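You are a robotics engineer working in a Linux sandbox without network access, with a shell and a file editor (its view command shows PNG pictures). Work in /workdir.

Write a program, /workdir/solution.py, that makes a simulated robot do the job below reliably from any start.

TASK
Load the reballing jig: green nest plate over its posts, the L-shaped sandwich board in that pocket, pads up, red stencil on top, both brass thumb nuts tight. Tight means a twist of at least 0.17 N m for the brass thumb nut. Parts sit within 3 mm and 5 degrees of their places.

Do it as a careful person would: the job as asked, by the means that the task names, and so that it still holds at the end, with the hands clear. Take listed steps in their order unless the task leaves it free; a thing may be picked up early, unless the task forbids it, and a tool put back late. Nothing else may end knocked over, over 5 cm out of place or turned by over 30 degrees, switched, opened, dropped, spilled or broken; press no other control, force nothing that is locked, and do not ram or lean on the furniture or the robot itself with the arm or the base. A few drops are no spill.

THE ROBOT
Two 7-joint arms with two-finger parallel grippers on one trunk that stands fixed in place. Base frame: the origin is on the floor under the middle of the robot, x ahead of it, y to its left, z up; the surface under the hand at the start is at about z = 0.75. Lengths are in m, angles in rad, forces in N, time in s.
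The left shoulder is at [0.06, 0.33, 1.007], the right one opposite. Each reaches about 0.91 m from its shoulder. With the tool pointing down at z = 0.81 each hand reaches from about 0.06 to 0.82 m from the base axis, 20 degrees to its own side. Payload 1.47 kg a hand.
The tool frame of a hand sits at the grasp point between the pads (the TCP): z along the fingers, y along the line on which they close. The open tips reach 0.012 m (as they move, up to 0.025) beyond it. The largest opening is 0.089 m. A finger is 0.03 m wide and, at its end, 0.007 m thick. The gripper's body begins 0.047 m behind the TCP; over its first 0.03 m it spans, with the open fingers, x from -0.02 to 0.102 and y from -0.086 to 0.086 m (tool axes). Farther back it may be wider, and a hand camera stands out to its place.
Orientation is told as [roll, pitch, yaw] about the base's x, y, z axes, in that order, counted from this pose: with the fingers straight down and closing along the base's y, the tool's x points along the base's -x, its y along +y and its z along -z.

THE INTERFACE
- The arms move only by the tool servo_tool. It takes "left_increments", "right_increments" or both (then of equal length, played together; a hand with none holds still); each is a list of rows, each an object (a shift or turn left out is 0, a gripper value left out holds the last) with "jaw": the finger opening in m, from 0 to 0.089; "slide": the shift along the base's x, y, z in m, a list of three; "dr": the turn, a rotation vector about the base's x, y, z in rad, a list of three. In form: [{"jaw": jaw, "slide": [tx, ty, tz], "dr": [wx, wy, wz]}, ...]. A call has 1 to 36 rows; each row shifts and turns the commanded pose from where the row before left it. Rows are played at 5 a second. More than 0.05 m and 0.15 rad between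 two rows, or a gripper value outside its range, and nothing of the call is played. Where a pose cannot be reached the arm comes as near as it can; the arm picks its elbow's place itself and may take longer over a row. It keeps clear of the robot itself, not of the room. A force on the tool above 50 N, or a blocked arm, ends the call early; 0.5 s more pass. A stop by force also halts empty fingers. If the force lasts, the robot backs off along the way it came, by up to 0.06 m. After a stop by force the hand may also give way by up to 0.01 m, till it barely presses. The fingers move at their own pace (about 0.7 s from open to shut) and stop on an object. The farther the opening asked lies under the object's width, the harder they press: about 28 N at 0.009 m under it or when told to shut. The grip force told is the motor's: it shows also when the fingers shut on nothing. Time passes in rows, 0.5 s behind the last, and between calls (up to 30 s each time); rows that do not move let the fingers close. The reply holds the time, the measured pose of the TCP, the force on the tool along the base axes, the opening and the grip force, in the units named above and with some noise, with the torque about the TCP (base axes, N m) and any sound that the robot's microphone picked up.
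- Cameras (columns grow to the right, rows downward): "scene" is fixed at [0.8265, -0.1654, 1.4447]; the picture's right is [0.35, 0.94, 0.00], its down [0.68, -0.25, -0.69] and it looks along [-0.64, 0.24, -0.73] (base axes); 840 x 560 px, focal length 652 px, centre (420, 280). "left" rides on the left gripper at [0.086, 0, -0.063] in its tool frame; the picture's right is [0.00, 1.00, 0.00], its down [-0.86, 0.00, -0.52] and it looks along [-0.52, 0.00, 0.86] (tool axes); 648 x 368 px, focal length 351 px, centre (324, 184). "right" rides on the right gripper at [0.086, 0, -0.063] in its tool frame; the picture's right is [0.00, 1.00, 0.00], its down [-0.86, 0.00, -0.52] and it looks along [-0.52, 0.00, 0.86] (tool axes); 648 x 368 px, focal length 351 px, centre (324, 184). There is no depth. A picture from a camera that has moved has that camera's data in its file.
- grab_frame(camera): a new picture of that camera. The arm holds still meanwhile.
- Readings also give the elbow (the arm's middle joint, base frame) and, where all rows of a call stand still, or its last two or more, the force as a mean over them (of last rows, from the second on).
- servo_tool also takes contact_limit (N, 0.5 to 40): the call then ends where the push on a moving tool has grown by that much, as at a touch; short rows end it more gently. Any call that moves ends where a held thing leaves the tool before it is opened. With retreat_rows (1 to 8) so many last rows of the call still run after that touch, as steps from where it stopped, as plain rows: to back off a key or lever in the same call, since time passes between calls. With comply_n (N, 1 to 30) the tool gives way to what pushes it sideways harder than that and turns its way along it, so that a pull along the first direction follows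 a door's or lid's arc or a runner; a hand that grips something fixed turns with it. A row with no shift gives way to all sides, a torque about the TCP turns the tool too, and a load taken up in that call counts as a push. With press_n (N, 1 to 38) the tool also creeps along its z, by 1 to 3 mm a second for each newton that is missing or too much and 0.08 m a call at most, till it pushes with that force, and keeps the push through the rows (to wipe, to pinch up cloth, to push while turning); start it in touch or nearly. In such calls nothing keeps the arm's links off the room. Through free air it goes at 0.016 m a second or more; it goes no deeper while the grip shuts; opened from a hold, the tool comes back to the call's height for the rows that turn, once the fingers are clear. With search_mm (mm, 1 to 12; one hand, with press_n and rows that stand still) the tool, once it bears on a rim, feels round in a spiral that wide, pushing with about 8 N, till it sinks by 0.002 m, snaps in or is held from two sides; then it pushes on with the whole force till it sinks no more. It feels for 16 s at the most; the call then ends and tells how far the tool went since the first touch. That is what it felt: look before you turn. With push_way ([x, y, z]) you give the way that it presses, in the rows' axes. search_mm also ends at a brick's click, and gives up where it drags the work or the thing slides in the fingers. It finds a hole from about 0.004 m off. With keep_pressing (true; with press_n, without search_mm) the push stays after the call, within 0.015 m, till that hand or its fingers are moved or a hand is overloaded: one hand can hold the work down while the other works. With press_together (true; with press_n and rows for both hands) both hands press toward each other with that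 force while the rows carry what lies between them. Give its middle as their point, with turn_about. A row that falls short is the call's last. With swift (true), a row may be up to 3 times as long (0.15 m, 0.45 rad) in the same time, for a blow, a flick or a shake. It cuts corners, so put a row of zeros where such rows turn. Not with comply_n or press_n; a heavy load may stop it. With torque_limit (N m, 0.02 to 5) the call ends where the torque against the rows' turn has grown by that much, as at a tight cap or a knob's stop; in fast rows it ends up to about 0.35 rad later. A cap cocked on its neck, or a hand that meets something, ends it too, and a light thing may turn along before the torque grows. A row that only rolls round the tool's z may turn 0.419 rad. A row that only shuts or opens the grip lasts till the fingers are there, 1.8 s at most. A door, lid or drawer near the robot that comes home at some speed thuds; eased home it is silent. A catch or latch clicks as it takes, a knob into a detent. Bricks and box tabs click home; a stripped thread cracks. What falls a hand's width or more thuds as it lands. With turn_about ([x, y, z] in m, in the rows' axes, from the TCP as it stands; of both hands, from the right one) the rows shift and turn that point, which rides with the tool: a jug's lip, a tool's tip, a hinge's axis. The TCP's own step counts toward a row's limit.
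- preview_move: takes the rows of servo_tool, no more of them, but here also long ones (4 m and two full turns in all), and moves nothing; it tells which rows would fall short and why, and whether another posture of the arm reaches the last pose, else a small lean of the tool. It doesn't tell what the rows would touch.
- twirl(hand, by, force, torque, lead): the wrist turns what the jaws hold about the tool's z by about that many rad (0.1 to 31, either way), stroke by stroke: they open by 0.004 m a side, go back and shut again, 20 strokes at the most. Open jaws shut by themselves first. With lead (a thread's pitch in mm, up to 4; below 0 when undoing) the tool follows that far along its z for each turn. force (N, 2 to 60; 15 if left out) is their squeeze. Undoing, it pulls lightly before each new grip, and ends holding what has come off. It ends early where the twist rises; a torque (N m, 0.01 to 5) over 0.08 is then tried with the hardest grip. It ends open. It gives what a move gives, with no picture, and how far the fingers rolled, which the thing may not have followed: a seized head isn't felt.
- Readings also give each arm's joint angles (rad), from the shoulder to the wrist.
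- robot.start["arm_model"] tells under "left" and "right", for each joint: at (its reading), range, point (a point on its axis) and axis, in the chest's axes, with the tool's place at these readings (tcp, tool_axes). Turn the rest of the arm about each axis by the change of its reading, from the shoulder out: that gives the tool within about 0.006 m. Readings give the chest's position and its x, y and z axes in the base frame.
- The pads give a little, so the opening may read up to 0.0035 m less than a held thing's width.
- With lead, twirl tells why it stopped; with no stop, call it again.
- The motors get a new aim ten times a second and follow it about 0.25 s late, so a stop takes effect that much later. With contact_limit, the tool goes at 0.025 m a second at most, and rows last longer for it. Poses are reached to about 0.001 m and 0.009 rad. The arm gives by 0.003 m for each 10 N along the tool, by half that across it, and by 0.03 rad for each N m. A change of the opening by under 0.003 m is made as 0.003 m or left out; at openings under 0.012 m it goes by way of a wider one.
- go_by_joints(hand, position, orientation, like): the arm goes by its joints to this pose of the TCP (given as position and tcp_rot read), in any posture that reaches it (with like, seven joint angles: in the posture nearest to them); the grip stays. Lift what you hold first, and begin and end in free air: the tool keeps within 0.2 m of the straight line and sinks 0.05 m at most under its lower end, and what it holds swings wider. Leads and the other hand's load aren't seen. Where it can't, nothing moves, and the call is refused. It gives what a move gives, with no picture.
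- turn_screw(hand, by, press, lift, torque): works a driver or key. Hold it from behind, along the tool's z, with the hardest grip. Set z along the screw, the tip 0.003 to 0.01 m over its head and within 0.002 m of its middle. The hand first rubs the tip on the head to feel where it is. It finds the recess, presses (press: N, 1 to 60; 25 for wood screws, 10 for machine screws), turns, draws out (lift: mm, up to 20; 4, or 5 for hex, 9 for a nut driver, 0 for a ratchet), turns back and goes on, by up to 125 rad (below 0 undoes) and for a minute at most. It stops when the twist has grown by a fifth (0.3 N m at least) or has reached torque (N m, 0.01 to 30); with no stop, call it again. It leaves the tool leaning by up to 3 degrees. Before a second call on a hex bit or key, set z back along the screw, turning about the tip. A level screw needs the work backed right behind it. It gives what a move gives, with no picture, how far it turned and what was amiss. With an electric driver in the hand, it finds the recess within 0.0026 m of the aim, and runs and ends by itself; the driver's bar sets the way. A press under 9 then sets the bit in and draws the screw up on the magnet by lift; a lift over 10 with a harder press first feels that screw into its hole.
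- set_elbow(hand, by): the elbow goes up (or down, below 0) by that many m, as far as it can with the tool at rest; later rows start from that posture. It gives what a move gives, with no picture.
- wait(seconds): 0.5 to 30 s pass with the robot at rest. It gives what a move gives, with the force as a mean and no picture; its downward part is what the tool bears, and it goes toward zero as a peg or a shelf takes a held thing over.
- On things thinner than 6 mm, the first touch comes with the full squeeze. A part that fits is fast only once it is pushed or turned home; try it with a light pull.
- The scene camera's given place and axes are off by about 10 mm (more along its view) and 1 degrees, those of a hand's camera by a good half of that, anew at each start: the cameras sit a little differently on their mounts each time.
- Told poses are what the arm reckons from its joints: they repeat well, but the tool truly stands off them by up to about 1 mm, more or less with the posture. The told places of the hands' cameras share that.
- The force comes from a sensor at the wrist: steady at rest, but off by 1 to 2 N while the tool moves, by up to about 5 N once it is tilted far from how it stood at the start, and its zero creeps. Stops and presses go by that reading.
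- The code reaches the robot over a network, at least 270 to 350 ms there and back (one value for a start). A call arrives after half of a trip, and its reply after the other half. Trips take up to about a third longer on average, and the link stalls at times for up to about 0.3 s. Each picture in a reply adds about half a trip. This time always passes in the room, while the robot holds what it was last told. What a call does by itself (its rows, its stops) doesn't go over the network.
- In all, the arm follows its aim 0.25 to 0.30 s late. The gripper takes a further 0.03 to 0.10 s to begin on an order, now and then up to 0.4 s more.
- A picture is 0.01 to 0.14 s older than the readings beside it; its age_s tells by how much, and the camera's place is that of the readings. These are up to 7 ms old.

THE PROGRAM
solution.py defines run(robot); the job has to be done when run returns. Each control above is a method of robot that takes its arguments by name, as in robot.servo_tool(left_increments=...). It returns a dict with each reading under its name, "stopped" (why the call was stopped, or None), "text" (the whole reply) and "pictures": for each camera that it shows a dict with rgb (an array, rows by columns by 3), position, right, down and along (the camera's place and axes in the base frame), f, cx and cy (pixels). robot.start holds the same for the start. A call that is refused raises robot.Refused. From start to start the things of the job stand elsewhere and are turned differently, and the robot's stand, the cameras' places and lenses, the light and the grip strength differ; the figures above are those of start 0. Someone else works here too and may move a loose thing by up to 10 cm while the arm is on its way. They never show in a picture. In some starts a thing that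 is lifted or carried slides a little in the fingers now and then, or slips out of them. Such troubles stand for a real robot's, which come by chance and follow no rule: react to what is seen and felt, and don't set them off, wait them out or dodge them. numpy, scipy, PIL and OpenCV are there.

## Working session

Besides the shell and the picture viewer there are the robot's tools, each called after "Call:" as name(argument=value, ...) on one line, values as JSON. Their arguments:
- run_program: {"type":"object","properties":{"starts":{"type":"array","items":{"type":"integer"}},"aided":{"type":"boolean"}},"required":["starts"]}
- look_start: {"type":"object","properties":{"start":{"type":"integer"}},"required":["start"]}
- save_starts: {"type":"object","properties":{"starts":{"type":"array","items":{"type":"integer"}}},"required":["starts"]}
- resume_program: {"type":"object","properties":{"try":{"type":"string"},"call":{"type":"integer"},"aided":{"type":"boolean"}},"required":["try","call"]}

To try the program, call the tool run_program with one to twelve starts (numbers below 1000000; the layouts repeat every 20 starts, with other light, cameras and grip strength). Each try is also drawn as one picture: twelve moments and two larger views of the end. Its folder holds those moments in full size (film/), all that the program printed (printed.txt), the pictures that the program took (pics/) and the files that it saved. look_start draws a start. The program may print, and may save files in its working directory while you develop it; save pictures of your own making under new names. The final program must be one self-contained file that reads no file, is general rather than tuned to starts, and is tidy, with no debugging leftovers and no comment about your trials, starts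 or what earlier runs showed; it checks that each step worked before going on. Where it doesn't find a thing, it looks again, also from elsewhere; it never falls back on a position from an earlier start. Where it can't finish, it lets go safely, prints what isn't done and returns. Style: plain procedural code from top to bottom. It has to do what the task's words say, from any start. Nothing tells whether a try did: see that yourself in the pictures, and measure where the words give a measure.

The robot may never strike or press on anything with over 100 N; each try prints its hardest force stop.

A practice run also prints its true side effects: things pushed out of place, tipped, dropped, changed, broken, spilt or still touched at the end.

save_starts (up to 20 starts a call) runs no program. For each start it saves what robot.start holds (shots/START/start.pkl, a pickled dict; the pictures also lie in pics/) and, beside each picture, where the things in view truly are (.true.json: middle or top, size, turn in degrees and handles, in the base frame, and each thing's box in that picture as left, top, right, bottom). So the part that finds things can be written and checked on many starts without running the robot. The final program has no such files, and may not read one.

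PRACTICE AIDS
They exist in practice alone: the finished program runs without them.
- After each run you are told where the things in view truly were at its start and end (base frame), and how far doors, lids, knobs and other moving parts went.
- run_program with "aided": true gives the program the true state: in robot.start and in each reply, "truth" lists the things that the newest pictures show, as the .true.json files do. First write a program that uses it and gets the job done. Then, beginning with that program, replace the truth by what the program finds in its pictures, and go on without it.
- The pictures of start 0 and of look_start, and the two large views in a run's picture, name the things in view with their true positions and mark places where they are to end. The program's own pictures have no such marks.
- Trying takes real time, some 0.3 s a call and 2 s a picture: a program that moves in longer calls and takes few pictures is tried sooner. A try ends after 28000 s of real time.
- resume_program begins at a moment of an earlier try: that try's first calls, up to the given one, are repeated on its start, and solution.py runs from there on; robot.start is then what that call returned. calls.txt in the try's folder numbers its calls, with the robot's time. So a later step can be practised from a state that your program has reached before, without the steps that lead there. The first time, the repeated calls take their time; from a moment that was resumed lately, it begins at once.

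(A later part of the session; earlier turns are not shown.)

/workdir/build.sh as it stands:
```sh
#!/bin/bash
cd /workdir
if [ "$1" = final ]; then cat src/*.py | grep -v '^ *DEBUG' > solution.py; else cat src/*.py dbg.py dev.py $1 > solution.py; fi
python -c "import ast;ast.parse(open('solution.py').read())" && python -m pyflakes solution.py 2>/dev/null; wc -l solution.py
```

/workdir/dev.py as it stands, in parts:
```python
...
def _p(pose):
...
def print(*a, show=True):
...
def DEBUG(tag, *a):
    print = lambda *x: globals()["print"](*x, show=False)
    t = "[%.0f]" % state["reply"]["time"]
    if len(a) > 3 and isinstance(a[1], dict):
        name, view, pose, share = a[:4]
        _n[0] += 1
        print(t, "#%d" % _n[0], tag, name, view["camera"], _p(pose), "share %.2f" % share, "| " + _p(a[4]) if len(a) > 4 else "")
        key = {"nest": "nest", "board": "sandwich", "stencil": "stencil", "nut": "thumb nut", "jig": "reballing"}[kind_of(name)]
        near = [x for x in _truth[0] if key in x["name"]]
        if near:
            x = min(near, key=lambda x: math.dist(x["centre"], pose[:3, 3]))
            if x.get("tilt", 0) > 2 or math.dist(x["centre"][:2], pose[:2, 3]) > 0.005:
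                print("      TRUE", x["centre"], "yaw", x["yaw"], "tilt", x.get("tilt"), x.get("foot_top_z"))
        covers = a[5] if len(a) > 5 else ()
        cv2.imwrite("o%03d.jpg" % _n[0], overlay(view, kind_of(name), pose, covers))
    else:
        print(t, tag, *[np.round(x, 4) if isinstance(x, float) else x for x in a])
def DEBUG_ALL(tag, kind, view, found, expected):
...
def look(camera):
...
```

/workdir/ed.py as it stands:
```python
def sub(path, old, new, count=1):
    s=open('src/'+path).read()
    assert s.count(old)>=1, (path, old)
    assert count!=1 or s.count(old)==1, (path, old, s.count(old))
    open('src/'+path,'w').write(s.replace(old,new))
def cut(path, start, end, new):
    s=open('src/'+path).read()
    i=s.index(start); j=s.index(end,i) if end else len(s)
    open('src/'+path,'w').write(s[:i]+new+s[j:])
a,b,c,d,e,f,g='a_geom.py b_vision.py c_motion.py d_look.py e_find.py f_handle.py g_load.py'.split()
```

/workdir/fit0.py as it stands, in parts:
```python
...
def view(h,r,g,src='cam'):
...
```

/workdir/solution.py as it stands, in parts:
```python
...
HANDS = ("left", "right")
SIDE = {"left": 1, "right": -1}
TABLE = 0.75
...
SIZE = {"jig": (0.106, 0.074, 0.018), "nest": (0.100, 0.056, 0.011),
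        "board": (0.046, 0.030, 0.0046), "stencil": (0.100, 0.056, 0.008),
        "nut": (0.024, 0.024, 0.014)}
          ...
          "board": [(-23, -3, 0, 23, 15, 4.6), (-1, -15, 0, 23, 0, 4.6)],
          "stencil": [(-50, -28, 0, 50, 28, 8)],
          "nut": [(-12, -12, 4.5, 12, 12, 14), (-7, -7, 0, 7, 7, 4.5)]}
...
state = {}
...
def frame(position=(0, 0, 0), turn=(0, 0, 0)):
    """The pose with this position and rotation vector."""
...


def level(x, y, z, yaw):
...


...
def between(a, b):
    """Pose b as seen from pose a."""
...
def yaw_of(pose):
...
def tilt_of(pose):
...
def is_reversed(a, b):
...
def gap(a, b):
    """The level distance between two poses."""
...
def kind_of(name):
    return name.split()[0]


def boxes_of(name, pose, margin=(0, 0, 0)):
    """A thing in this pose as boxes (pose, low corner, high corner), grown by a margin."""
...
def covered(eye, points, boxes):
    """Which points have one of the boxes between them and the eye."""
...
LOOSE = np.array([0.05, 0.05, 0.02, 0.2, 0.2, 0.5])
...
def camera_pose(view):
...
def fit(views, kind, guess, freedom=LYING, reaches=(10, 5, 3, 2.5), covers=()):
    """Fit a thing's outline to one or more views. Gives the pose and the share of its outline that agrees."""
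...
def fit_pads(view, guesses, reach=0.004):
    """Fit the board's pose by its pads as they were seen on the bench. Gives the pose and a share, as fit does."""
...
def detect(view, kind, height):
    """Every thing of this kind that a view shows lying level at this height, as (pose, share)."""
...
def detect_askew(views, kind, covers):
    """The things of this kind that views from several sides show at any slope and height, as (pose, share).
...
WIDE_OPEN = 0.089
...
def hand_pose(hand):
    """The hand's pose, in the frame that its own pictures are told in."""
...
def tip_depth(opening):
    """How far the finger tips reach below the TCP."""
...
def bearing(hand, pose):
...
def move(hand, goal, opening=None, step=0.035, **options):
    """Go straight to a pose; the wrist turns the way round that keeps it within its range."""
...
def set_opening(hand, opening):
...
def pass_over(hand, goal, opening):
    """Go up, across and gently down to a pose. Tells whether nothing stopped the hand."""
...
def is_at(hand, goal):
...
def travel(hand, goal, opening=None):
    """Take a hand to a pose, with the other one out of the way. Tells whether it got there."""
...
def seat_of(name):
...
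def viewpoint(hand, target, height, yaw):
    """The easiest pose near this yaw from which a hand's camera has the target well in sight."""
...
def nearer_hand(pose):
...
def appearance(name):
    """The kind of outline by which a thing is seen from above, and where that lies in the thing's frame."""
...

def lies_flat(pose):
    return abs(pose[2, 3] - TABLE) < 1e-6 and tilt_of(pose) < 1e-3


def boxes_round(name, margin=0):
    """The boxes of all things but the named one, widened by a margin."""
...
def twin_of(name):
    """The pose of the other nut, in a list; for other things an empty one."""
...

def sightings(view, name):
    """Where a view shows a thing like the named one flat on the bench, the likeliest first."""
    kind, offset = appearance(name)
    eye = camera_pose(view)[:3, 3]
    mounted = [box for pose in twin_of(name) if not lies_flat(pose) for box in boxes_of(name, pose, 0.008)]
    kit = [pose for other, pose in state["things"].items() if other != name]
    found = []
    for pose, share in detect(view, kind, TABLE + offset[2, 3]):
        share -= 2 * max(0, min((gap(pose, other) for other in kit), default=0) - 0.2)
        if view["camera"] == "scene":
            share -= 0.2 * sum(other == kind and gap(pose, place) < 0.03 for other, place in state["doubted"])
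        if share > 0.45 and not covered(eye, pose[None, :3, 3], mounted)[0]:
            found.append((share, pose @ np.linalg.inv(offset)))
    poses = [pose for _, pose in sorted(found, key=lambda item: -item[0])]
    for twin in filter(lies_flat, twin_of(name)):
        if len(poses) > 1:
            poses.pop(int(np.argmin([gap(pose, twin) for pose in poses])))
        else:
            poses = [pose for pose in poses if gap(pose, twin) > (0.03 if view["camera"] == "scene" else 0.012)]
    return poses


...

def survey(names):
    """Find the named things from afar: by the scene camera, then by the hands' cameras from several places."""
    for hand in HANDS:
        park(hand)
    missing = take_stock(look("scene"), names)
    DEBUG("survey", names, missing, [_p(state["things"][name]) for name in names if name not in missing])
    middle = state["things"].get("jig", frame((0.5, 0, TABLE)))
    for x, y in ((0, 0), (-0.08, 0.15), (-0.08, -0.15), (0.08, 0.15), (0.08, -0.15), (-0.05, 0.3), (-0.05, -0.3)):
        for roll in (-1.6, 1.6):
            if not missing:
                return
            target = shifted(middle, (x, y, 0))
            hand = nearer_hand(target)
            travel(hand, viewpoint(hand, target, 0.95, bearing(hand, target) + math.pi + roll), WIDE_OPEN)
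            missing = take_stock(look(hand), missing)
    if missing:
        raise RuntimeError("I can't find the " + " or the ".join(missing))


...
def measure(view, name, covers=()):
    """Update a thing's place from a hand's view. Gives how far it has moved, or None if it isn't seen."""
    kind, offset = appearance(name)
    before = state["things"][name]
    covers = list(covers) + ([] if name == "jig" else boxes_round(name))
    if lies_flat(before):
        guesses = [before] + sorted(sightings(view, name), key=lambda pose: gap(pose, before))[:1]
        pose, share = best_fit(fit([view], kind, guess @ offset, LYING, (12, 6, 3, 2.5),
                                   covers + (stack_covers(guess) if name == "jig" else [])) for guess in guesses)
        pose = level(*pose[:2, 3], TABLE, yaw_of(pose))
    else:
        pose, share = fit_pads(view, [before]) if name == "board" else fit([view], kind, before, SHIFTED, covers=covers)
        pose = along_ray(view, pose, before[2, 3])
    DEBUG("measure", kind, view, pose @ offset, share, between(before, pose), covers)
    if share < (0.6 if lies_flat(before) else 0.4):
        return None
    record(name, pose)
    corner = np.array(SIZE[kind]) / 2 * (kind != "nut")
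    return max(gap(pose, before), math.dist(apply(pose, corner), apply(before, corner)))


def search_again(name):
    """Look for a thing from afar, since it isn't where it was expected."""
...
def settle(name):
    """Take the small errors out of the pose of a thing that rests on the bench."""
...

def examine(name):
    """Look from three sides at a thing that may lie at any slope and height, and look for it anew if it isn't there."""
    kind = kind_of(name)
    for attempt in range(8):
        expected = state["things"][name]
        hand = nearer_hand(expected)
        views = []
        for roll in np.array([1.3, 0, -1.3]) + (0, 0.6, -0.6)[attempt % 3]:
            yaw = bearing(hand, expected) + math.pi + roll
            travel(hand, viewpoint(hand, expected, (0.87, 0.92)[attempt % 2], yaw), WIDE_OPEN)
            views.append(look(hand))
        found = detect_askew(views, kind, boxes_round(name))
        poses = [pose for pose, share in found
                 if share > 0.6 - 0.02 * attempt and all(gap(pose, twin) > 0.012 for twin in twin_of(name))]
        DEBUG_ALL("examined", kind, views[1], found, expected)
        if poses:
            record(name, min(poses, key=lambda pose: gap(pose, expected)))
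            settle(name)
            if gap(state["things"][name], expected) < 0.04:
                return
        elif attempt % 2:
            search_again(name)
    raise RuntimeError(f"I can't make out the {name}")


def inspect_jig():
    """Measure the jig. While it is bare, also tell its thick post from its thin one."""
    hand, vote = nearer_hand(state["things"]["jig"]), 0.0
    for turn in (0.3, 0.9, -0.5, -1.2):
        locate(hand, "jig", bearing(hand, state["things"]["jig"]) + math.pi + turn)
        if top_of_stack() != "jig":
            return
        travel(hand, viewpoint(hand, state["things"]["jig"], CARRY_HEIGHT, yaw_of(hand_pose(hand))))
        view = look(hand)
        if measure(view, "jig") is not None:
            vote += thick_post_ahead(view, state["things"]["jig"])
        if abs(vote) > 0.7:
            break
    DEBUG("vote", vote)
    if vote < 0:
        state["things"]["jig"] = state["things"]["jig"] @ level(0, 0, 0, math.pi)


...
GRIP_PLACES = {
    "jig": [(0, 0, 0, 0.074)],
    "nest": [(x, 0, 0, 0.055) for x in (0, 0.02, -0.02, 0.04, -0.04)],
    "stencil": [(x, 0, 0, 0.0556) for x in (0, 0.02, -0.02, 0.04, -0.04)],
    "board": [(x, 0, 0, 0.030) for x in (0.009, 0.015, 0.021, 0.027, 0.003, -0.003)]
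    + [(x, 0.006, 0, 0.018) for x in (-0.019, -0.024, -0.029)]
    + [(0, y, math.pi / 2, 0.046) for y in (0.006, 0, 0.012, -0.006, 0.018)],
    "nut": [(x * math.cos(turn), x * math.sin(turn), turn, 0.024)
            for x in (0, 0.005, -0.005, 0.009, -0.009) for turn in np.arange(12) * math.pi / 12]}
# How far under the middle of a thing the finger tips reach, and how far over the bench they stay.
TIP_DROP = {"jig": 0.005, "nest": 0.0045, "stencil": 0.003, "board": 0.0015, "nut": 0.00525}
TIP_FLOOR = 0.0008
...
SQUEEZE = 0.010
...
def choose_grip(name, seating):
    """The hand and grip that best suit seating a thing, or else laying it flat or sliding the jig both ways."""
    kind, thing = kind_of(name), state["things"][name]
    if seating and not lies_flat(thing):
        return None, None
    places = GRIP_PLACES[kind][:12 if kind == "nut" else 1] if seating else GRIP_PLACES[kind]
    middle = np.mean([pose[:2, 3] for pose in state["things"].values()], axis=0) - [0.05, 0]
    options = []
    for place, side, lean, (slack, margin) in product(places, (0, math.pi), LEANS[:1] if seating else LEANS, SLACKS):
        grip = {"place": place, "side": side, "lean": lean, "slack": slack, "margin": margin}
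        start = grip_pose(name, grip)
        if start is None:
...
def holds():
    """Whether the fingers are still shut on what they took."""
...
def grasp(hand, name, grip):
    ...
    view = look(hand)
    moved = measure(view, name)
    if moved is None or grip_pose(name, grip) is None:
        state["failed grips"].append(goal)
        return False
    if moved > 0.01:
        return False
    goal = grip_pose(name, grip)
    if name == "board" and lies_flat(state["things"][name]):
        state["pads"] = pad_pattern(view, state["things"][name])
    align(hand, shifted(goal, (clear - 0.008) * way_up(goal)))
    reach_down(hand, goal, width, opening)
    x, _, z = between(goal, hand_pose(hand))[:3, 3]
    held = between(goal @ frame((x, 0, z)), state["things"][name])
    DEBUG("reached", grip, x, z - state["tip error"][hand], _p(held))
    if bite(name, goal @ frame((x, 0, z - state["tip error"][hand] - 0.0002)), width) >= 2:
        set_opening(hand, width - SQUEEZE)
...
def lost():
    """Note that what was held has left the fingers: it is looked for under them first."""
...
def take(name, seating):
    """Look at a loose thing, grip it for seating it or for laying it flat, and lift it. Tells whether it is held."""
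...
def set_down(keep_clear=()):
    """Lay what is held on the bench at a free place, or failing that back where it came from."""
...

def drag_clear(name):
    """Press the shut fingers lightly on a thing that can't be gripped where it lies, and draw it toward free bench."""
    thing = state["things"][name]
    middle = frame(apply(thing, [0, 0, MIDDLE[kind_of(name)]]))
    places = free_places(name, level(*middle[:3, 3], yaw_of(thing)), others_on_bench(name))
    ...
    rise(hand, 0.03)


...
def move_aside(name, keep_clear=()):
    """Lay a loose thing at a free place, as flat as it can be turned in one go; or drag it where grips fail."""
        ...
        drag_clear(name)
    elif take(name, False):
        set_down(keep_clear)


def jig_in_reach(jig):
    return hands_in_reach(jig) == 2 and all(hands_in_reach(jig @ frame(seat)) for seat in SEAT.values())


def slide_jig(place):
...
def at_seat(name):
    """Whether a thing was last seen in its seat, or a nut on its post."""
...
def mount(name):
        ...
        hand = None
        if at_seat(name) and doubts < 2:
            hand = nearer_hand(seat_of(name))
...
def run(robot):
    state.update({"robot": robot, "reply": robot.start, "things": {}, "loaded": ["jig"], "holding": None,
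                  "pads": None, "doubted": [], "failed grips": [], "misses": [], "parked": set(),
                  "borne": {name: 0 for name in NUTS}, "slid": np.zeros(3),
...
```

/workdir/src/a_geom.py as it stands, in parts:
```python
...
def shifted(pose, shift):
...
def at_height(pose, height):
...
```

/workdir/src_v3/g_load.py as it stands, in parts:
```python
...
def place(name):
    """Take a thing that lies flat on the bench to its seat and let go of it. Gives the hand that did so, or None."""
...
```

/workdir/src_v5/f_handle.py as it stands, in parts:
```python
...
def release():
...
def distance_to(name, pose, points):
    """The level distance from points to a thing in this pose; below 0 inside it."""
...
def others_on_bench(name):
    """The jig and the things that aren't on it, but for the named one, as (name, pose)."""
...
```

```bash
cd /workdir && cat > p1.py <<'EOF'
exec(open('ed.py').read())
sub(a, '''          "stencil": [(-50, -28, 0, 50, 28, 8)],''', '''          "shield": [(-23, -15, 0, 23, 3, 4.6), (-1, 0, 0, 23, 15, 4.6)],
          "stencil": [(-50, -28, 0, 50, 28, 8)],''')
sub(a, '''    return name.split()[0]
''', '''    return "shield" if name == "board" and state["upturned"] else name.split()[0]
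''')

sub(e, '''def lies_flat(pose):''', '''def kinds_for(name):
    """The outlines to look for when a thing is sought. A board that has been lifted may have fallen on its face."""
    return ["board", "shield"] if name == "board" and state["pads"] is not None else [appearance(name)[0]]


def lies_flat(pose):''')
cut(e, 'def sightings(', 'def survey(', '''def sightings(view, name, kind):
    """Where a view shows the named thing, by this outline, flat on the bench; the likeliest place first."""
    offset = appearance(name)[1]
    eye = camera_pose(view)[:3, 3]
    mounted = [box for pose in twin_of(name) if not lies_flat(pose) for box in boxes_of(name, pose, 0.008)]
    kit = [pose for other, pose in state["things"].items() if other != name]
    found = []
    for pose, share in detect(view, kind, TABLE + offset[2, 3]):
        share -= 2 * max(0, min((gap(pose, other) for other in kit), default=0) - 0.2)
        if view["camera"] == "scene":
            share -= 0.2 * sum(other == kind and gap(pose, place) < 0.03 for other, place in state["doubted"])
        if kind == "shield":
            # The jig and the stencil's foil are just as grey.
            share -= 0.35 + covered(eye, pose[None, :3, 3], boxes_round(name))[0]
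        if share > 0.45 and not covered(eye, pose[None, :3, 3], mounted)[0]:
            found.append((share, pose @ np.linalg.inv(offset)))
    poses = [pose for _, pose in sorted(found, key=lambda item: -item[0])]
    for twin in filter(lies_flat, twin_of(name)):
        if len(poses) > 1:
            poses.pop(int(np.argmin([gap(pose, twin) for pose in poses])))
        else:
            poses = [pose for pose in poses if gap(pose, twin) > (0.03 if view["camera"] == "scene" else 0.012)]
    return poses


def record(name, pose, kind=None):
    """Keep a new pose. The jig stays flat, with its ends the way round that they were; its load goes with it."""
    if name == "board" and kind:
        state["upturned"] = kind == "shield"
    if name == "jig":
        pose = level(*pose[:2, 3], TABLE, yaw_of(pose) + math.pi * is_reversed(pose, state["things"].get(name, pose)))
    if kind_of(name) == "nut":
        pose = level(*pose[:3, 3], math.atan2(pose[1, 2], pose[0, 2])) @ frame(turn=(0, tilt_of(pose), 0))
    state["things"][name] = pose
    if name == "jig":
        state["things"].update({other: seat_of(other) for other in state["loaded"]})


def take_stock(view, names):
    """Record the named things that a view shows. Gives the names that it doesn't."""
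    missing = []
    for name in names:
        found = [(pose, kind) for kind in kinds_for(name) for pose in sightings(view, name, kind)]
        if found:
            record(name, *found[0])
        else:
            missing.append(name)
    return missing


''')
sub(e, 'sorted(sightings(view, name), key', 'sorted(sightings(view, name, kind), key')
sub(e, 'fit_pads(view, [before]) if name == "board" else', 'fit_pads(view, [before]) if kind == "board" else')
cut(e, 'def examine(', 'def inspect_jig(', '''def recognise(views, name, least):
    """The pose and kind of a thing in views from several sides, where its share is over least; or None."""
    expected = state["things"][name]
    for kind in kinds_for(name):
        found = detect_askew(views, kind, boxes_round(name))
        if kind == "shield":
            found.append(fit(views, kind, expected, LOOSE, covers=boxes_round(name)))
        DEBUG_ALL("examined", kind, views[1], found, expected)
        poses = [pose for pose, share in found if share > least + 0.2 * (kind == "shield")
                 and all(gap(pose, twin) > 0.012 for twin in twin_of(name))]
        if poses:
            return min(poses, key=lambda pose: gap(pose, expected)), kind
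    return None


def examine(name):
    """Look from three sides at a thing that may lie at any slope and height, and look for it anew if it isn't there."""
    for attempt in range(8):
        expected = state["things"][name]
        hand = nearer_hand(expected)
        views = []
        for roll in np.array([1.3, 0, -1.3]) + (0, 0.6, -0.6)[attempt % 3]:
            yaw = bearing(hand, expected) + math.pi + roll
            travel(hand, viewpoint(hand, expected, (0.87, 0.92)[attempt % 2], yaw), WIDE_OPEN)
            views.append(look(hand))
        found = recognise(views, name, 0.6 - 0.02 * attempt)
        if found:
            record(name, *found)
            settle(name)
            if gap(state["things"][name], expected) < 0.04:
                return
        elif attempt % 2:
            search_again(name)
    raise RuntimeError(f"I can't make out the {name}")


''')

sub(f, '''    "nut": [(x * math.cos(turn)''', '''    "shield": [(0.021, 0, 0, 0.030), (-0.024, -0.006, 0, 0.018)],
    "nut": [(x * math.cos(turn)''')
sub(f, '"board": 0.0015, "nut"', '"board": 0.0015, "shield": 0.0015, "nut"')
sub(f, '''    if seating and not lies_flat(thing):''', '''    if seating and (kind == "shield" or not lies_flat(thing)):''')
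sub(f, '''    if name == "board" and lies_flat(state["things"][name]):''', '''    if kind_of(name) == "board" and lies_flat(state["things"][name]):''')
sub(f, '''def drag_clear(name):''', '''def turn_over():
    """Pass the upturned board to the other hand, which takes its free end from the side of the pads."""
    giver, held = state["holding"]["hand"], state["holding"]["held"]
    taker = idle = HANDS[giver == "left"]
    meeting = level(state["things"]["jig"][0, 3] - 0.03, 0.022 * SIDE[giver], 0.92, SIDE[giver] * math.pi / 2)
    meeting = meeting @ frame(turn=(0, math.pi / 2, 0))
    if not (travel(giver, meeting) and holds()):
        return
    board = hand_pose(giver) @ held @ frame((0, 0, SIZE["board"][2]), (math.pi, 0, 0))
    x, y, _, width = next(place for place in GRIP_PLACES["shield"] if place[3] != state["holding"]["width"])
    grips = [level(x, -y, tip_depth(width), side) for side in (0, math.pi)]
    grip = min(grips, key=lambda grip: (board @ grip)[2, 0])
    goal = board @ grip @ frame((0, 0, -0.003))
    if pass_over(taker, goal @ frame((0, 0, 0.04)), width + 0.016):
        move(taker, goal, step=0.004, contact_limit=5)
    DEBUG("handover", _p(between(goal, hand_pose(taker))), _p(between(meeting, hand_pose(giver))))
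    if is_at(taker, goal) and abs(set_opening(taker, width - SQUEEZE) - width + 0.001) < 0.004:
        state["holding"].update(hand=taker, width=width, held=np.linalg.inv(grip))
        state["upturned"], idle = False, giver
    set_opening(idle, 0.046)
    move(idle, hand_pose(idle) @ frame((0, 0, 0.06)), step=0.01)


def drag_clear(name):''')
sub(f, '''    elif take(name, False):
        set_down(keep_clear)
''', '''    elif take(name, False):
        if kind_of(name) == "shield":
            turn_over()
        if holds():
            set_down(keep_clear)
        else:
            lost()
''')
sub(g, '''        if at_seat(name) and doubts < 2:''', '''        if kind_of(name) == "shield":
            move_aside(name)
        elif at_seat(name) and doubts < 2:''')
sub(g, '''"pads": None, "doubted": []''', '''"pads": None, "upturned": False, "doubted": []''')
EOF
python p1.py && sed -i 's/"board": "sandwich", "stencil"/"board": "sandwich", "shield": "sandwich", "stencil"/' dev.py && cat dbg.py && ./build.sh final; awk 'length>120' solution.py; python lint.py; cat h6.py; cat lib.py; ls; ls runs 2>/dev/null | tail
```

```text
def overlay(v,kind,p,covers=(),z=2,reach=3,base=None):
    im=cv2.resize(np.clip(v['rgb'] if base is None else base,0,255).astype(np.uint8)[:,:,::-1].copy(),None,fx=z,fy=z,interpolation=cv2.INTER_CUBIC)
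    e=find_edges(v,kind,p,reach,covers)
    u=project(v,apply(between(camera_pose(v),p),e['points']))
    for a,m,s,f in zip(u,e['pixels'],e['seen'],e['found']):
        if f: cv2.circle(im,tuple(np.int32(((m+.5)*z-.5)*16)),20,(255,255,0),-1,cv2.LINE_AA,4)
        cv2.circle(im,tuple(np.int32(np.clip((a+.5)*z-.5,-1e4,1e4)*16)),14,(255,0,255) if s else (0,0,0),-1,cv2.LINE_AA,4)
    return im
1731 solution.py
unused ['run'] dups []
run UNDEFINED {'trouble'}


_nut_height, _once = nut_height, []
def nut_height(hand, name, expected):
    h = _nut_height(hand, name, expected)
    if name == "nut 2" and expected == THREAD_START and not _once:
        _once.append(1)
        print("HARNESS: nut not seen")
        return POST_TOP
    return h
import pickle,glob
for f in sorted(glob.glob('src/*.py')): exec(open(f).read())
exec(open('dbg.py').read())
np.set_printoptions(precision=4,suppress=True,linewidth=200)
state['camera error']={c:np.eye(4) for c in ['scene','left','right']}
def DEBUG(*a): pass
def P(pose): return "%s %s" % (np.round(pose[:3, 3] * 1000, 1), np.round(np.degrees(turn_of(pose)), 2))
def views(n,s='*'):
    V=pickle.load(open(glob.glob('runs/%03d_start%s'%(n,s))[0]+'/views.pkl','rb'))
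    for v in V:
        v['rgb']=np.float32(v['rgb']); v['layers']={}
        state['camera error'][v['camera']]=v['error']
    return V
def crop(v,pose,half,z=5,img=None):
    u=project(v,apply(between(camera_pose(v),pose),[[0,0,0.003]]))[0]
    M=np.array([[z,0,half*z-(u[0]+.5)*z+z/2],[0,z,half*z-(u[1]+.5)*z+z/2]])
    im=np.clip(v['rgb'] if img is None else np.repeat(img[...,None],3,2),0,255).astype(np.uint8)[:,:,::-1]
    return cv2.warpAffine(np.ascontiguousarray(im),M,(2*half*z,2*half*z),flags=cv2.INTER_CUBIC),M
def mark(im,M,v,kind,p,covers=()):
    e=find_edges(v,kind,p,3,covers)
    u=project(v,apply(between(camera_pose(v),p),e['points']))
    for a,m,s,f in zip(u,e['pixels'],e['seen'],e['found']):
        if f: cv2.circle(im,tuple(np.int32((M@[*m,1])*16)),28,(255,255,0),-1,cv2.LINE_AA,4)
        cv2.circle(im,tuple(np.int32((M@[*a,1])*16)),20,(255,0,255) if s else (0,0,0),-1,cv2.LINE_AA,4)
    return im
base.py
build.sh
cal2.pkl
d.sh
dbg.py
dev.py
e1.py
e2.py
e3.py
ed.py
fit0.py
h1.py
h2.py
h3.py
h4.py
h5.py
h6.py
lib.py
lint.py
m.py
p1.py
pics
runs
s.sh
shots
slip.py
solution.py
src
src_v1
src_v2
src_v3
src_v4
src_v5
start0
t1.py
t10.py
t11.py
t12.py
t13.py
t14.py
t15.py
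t16.py
t17.py
t18.py
t19.py
t2.py
t20.py
t21.py
t22.py
t23.py
t24.py
t25.py
t26.py
t27.py
t28.py
t29.py
t3.py
t30.py
t4.py
t5.py
t6.py
t7.py
t8.py
t9.py
v
x1.py
037_start1059
037_start1065
038_start1059
038_start1079
038_start1085
038_start1099
038_start1105
038_start1119
038_start1125
038_start1145
```

```bash
cd /workdir && cat > p2.py <<'EOF'
exec(open('ed.py').read())
sub(e, '''            share -= 0.35 + covered(eye, pose[None, :3, 3], boxes_round(name))[0]
''', '''            share -= 0.35 + any(distance_to(other, place, pose[:3, 3]) < 0 for other, place in others_on_bench(name))
''')
EOF
python p2.py
cat > h7.py <<'EOF'


import random as _r
_mount = mount
def mount(name):
    if name == "stencil":
        raise RuntimeError("harness ends")
    if name == "board":
        keep = dict(GRIP_PLACES)
        ends = [(0.021, 0, 0, 0.030), (-0.024, 0.006, 0, 0.018)]
        for _ in range(6):
            GRIP_PLACES["board"] = GRIP_PLACES["shield"] = ends
            ok = take("board", False)
            if ok:
                turn_over_hand = state["holding"]["hand"]
                turn_over()
                ok = holds() and state["holding"]["hand"] != turn_over_hand
                print("HARNESS flipped", ok)
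                if ok:
                    break
                GRIP_PLACES.update(keep)
                set_down() if holds() else lost()
            GRIP_PLACES.update(keep)
            examine("board")
        GRIP_PLACES.update(keep)
        if ok:
            state["upturned"] = True
            mode = MODES[int(abs(state["robot"].start["left_position"][0]) * 1e4) % len(MODES)]
            print("HARNESS mode", mode)
            hand, held = state["holding"]["hand"], state["holding"]["held"]
            if mode == "bench":
                set_down()
            else:
                where = {"nest": seat_of("board") @ frame((_r.uniform(-0.006, 0.006), _r.uniform(-0.012, 0.012), 0.012)),
                         "stencil": state["things"]["stencil"] @ frame((_r.uniform(-0.04, 0.04), _r.uniform(-0.03, 0.03), 0.02))}[mode]
                goal = level(*where[:3, 3], bearing(hand, where) + math.pi + _r.uniform(-1, 1))
                goal = shifted(goal, where[:3, 3] - (goal @ held)[:3, 3])
                travel(hand, goal)
                release()
                record("board", at_height(level(*where[:3, 3], 0), TABLE))
            state["upturned"] = False
            examine("board")
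            inspect_jig()
    _mount(name)
MODES = ["bench"]
EOF
./build.sh h7.py
```

```text
1872 solution.py
```

Call:
run_program(starts=[1200,1203,1205,1212], aided=true)

```text
start 1200: the program ran to its end; ended at 448 s after 221 calls; force stops 0; side effects: none; picture: runs/039_start1200/film.png
truly, at the start (base frame, m): green nest plate middle [0.326, 0.09, 0.755], turned -95.0 degrees; sandwich board middle [0.456, -0.174, 0.752], turned -45.0 degrees; red stencil middle [0.296, -0.083, 0.754], turned -177.0 degrees; brass thumb nut middle [0.257, 0.042, 0.757], turned -71.0 degrees; brass thumb nut middle [0.425, 0.125, 0.757], turned 32.0 degrees; drinking glass middle [0.512, 0.305, 0.793], turned 90.0 degrees; reballing jig middle [0.415, 0.02, 0.774], turned -90.0 degrees; board brush middle [0.54, -0.178, 0.753], turned 121.0 degrees; battery charger plug middle [0.58, 0.39, 0.806], turned 0.0 degrees; polishing cloth middle [0.564, 0.056, 0.75], its own corners [[0.649, 0.016, 0.751], [0.603, 0.136, 0.75], [0.482, 0.096, 0.751], [0.528, -0.024, 0.75]], 100% lying open; press weight middle [0.615, -0.24, 0.776], turned 66.0 degrees; battery charger cord middle [0.655, 0.293, 0.759]; old phone screen middle [0.56, -0.385, 0.751], turned 90.0 degrees; steel parts dish middle [0.615, -0.065, 0.758], turned 90.0 degrees; spare battery middle [0.695, 0.225, 0.752], turned 86.0 degrees; spare battery middle [0.7, 0.145, 0.752], turned 93.0 degrees
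truly, at the end (base frame, m): green nest plate middle [0.415, 0.02, 0.773], turned -90.0 degrees; sandwich board middle [0.416, 0.02, 0.776], turned -90.0 degrees; red stencil middle [0.296, -0.083, 0.754], turned -177.0 degrees; brass thumb nut middle [0.257, 0.042, 0.757], turned -71.0 degrees; brass thumb nut middle [0.425, 0.125, 0.757], turned 32.0 degrees; drinking glass middle [0.512, 0.305, 0.793], turned 90.0 degrees; old phone screen middle [0.56, -0.385, 0.751], turned 90.0 degrees
The left camera fits its views to 0.32 px.
The right camera fits its views to 0.21 px.
The nest is in its place.
HARNESS flipped True
HARNESS mode bench
The fingers didn't get hold of the board.
The board is in its place.
Stopped: harness ends
Not done: the stencil isn't in its place, the nut 1 isn't in its place, the nut 2 isn't in its place

start 1203: the program ran to its end; ended at 412 s after 205 calls; force stops 0; side effects: none; picture: runs/039_start1203/film.png
truly, at the start (base frame, m): green nest plate middle [0.43, 0.154, 0.755], turned 65.0 degrees; sandwich board middle [0.25, -0.017, 0.752], turned -69.0 degrees; red stencil middle [0.274, -0.132, 0.754], turned -104.0 degrees; brass thumb nut middle [0.435, -0.194, 0.757], turned -160.0 degrees; brass thumb nut middle [0.315, 0.141, 0.757], turned -83.0 degrees; drinking glass middle [0.512, 0.305, 0.793], turned 90.0 degrees; board brush middle [0.54, -0.178, 0.753], turned 121.0 degrees; reballing jig middle [0.415, 0.02, 0.774], turned -90.0 degrees; press weight middle [0.615, -0.24, 0.776], turned 66.0 degrees; battery charger plug middle [0.58, 0.39, 0.806], turned 0.0 degrees; polishing cloth middle [0.564, 0.056, 0.75], its own corners [[0.649, 0.016, 0.751], [0.603, 0.136, 0.75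], [0.482, 0.096, 0.751], [0.528, -0.024, 0.75]], 100% lying open; old phone screen middle [0.56, -0.385, 0.751], turned 90.0 degrees; steel parts dish middle [0.615, -0.065, 0.758], turned 90.0 degrees; battery charger cord middle [0.655, 0.293, 0.759]; spare battery middle [0.695, 0.225, 0.752], turned 86.0 degrees; spare battery middle [0.7, 0.145, 0.752], turned 93.0 degrees
truly, at the end (base frame, m): green nest plate middle [0.415, 0.02, 0.773], turned -90.0 degrees; sandwich board middle [0.415, 0.02, 0.776], turned -91.0 degrees; red stencil middle [0.274, -0.132, 0.754], turned -104.0 degrees; brass thumb nut middle [0.435, -0.194, 0.757], turned -160.0 degrees; brass thumb nut middle [0.315, 0.141, 0.757], turned -83.0 degrees; drinking glass middle [0.512, 0.305, 0.793], turned 90.0 degrees; battery charger plug middle [0.58, 0.39, 0.806], turned 0.0 degrees
truly, parts that move: charger switch slides from 0 (shut) to 10 (open) mm: 0 at the start, 0 to 0 on the way, 0 at the end
The left camera fits its views to 0.27 px.
The right camera fits its views to 0.26 px.
The nest is in its place.
HARNESS flipped True
HARNESS mode bench
The board is in its place.
Stopped: harness ends
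Not done: the stencil isn't in its place, the nut 1 isn't in its place, the nut 2 isn't in its place

start 1205: the program ran to its end; ended at 547 s after 277 calls; force stops 0; side effects: none; picture: runs/039_start1205/film.png
truly, at the start (base frame, m): green nest plate middle [0.618, 0.205, 0.755], turned 124.0 degrees; sandwich board middle [0.587, -0.018, 0.752], turned -135.0 degrees; red stencil middle [0.666, -0.13, 0.754], turned -5.0 degrees; brass thumb nut middle [0.641, -0.224, 0.757], turned 81.0 degrees; brass thumb nut middle [0.58, 0.11, 0.757], turned -68.0 degrees; drinking glass middle [0.812, 0.305, 0.793], turned 90.0 degrees; reballing jig middle [0.715, 0.02, 0.774], turned -90.0 degrees
truly, at the end (base frame, m): green nest plate middle [0.672, 0.002, 0.773], turned -90.0 degrees; sandwich board middle [0.673, 0.002, 0.776], turned -90.0 degrees; red stencil middle [0.666, -0.13, 0.754], turned -5.0 degrees; brass thumb nut middle [0.641, -0.224, 0.757], turned 81.0 degrees; brass thumb nut middle [0.58, 0.11, 0.757], turned -68.0 degrees
truly, parts that move: top right small parts cabinet drawer slides from 0 (shut) to 125 (open) mm: 0 at the start, 0 to 0 on the way, 0 at the end; second right small parts cabinet drawer slides from 0 (shut) to 125 (open) mm: 0 at the start, 0 to 0 on the way, 0 at the end; third right small parts cabinet drawer slides from 0 (shut) to 125 (open) mm: 0 at the start, 0 to 0 on the way, 0 at the end
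The left camera fits its views to 0.30 px.
The right camera fits its views to 0.50 px.
The fingers didn't get hold of the board.
The nest is in its place.
The fingers didn't get hold of the board.
HARNESS flipped True
HARNESS mode bench
The board is in its place.
Stopped: harness ends
Not done: the stencil isn't in its place, the nut 1 isn't in its place, the nut 2 isn't in its place

start 1212: the program ran to its end; ended at 477 s after 215 calls; force stops 0; side effects: none; picture: runs/039_start1212/film.png
truly, at the start (base frame, m): green nest plate middle [0.493, 0.147, 0.755], turned -162.0 degrees; sandwich board middle [0.366, 0.001, 0.752], turned 12.0 degrees; red stencil middle [0.45, -0.314, 0.754], turned -1.0 degrees; brass thumb nut middle [0.514, -0.223, 0.757], turned -26.0 degrees; brass thumb nut middle [0.432, -0.001, 0.757], turned -33.0 degrees; reballing jig middle [0.515, -0.03, 0.774], turned -90.0 degrees; drinking glass middle [0.612, 0.255, 0.793], turned 90.0 degrees; board brush middle [0.64, -0.228, 0.753], turned 121.0 degrees; polishing cloth middle [0.664, 0.007, 0.75], its own corners [[0.749, -0.034, 0.751], [0.703, 0.086, 0.75], [0.582, 0.046, 0.751], [0.628, -0.074, 0.75]], 100% lying open
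truly, at the end (base frame, m): green nest plate middle [0.515, -0.03, 0.773], turned -90.0 degrees; sandwich board middle [0.515, -0.03, 0.776], turned -90.0 degrees; red stencil middle [0.45, -0.314, 0.754], turned -1.0 degrees; brass thumb nut middle [0.514, -0.223, 0.757], turned -26.0 degrees; brass thumb nut middle [0.432, -0.001, 0.757], turned -33.0 degrees; drinking glass middle [0.612, 0.255, 0.793], turned 90.0 degrees
truly, parts that move: third right small parts cabinet drawer slides from 0 (shut) to 125 (open) mm: 0 at the start, 0 to 0 on the way, 0 at the end
The left camera fits its views to 0.33 px.
The right camera fits its views to 0.27 px.
The nest is in its place.
HARNESS flipped True
HARNESS mode bench
The board is in its place.
Stopped: harness ends
Not done: the stencil isn't in its place, the nut 1 isn't in its place, the nut 2 isn't in its place
```

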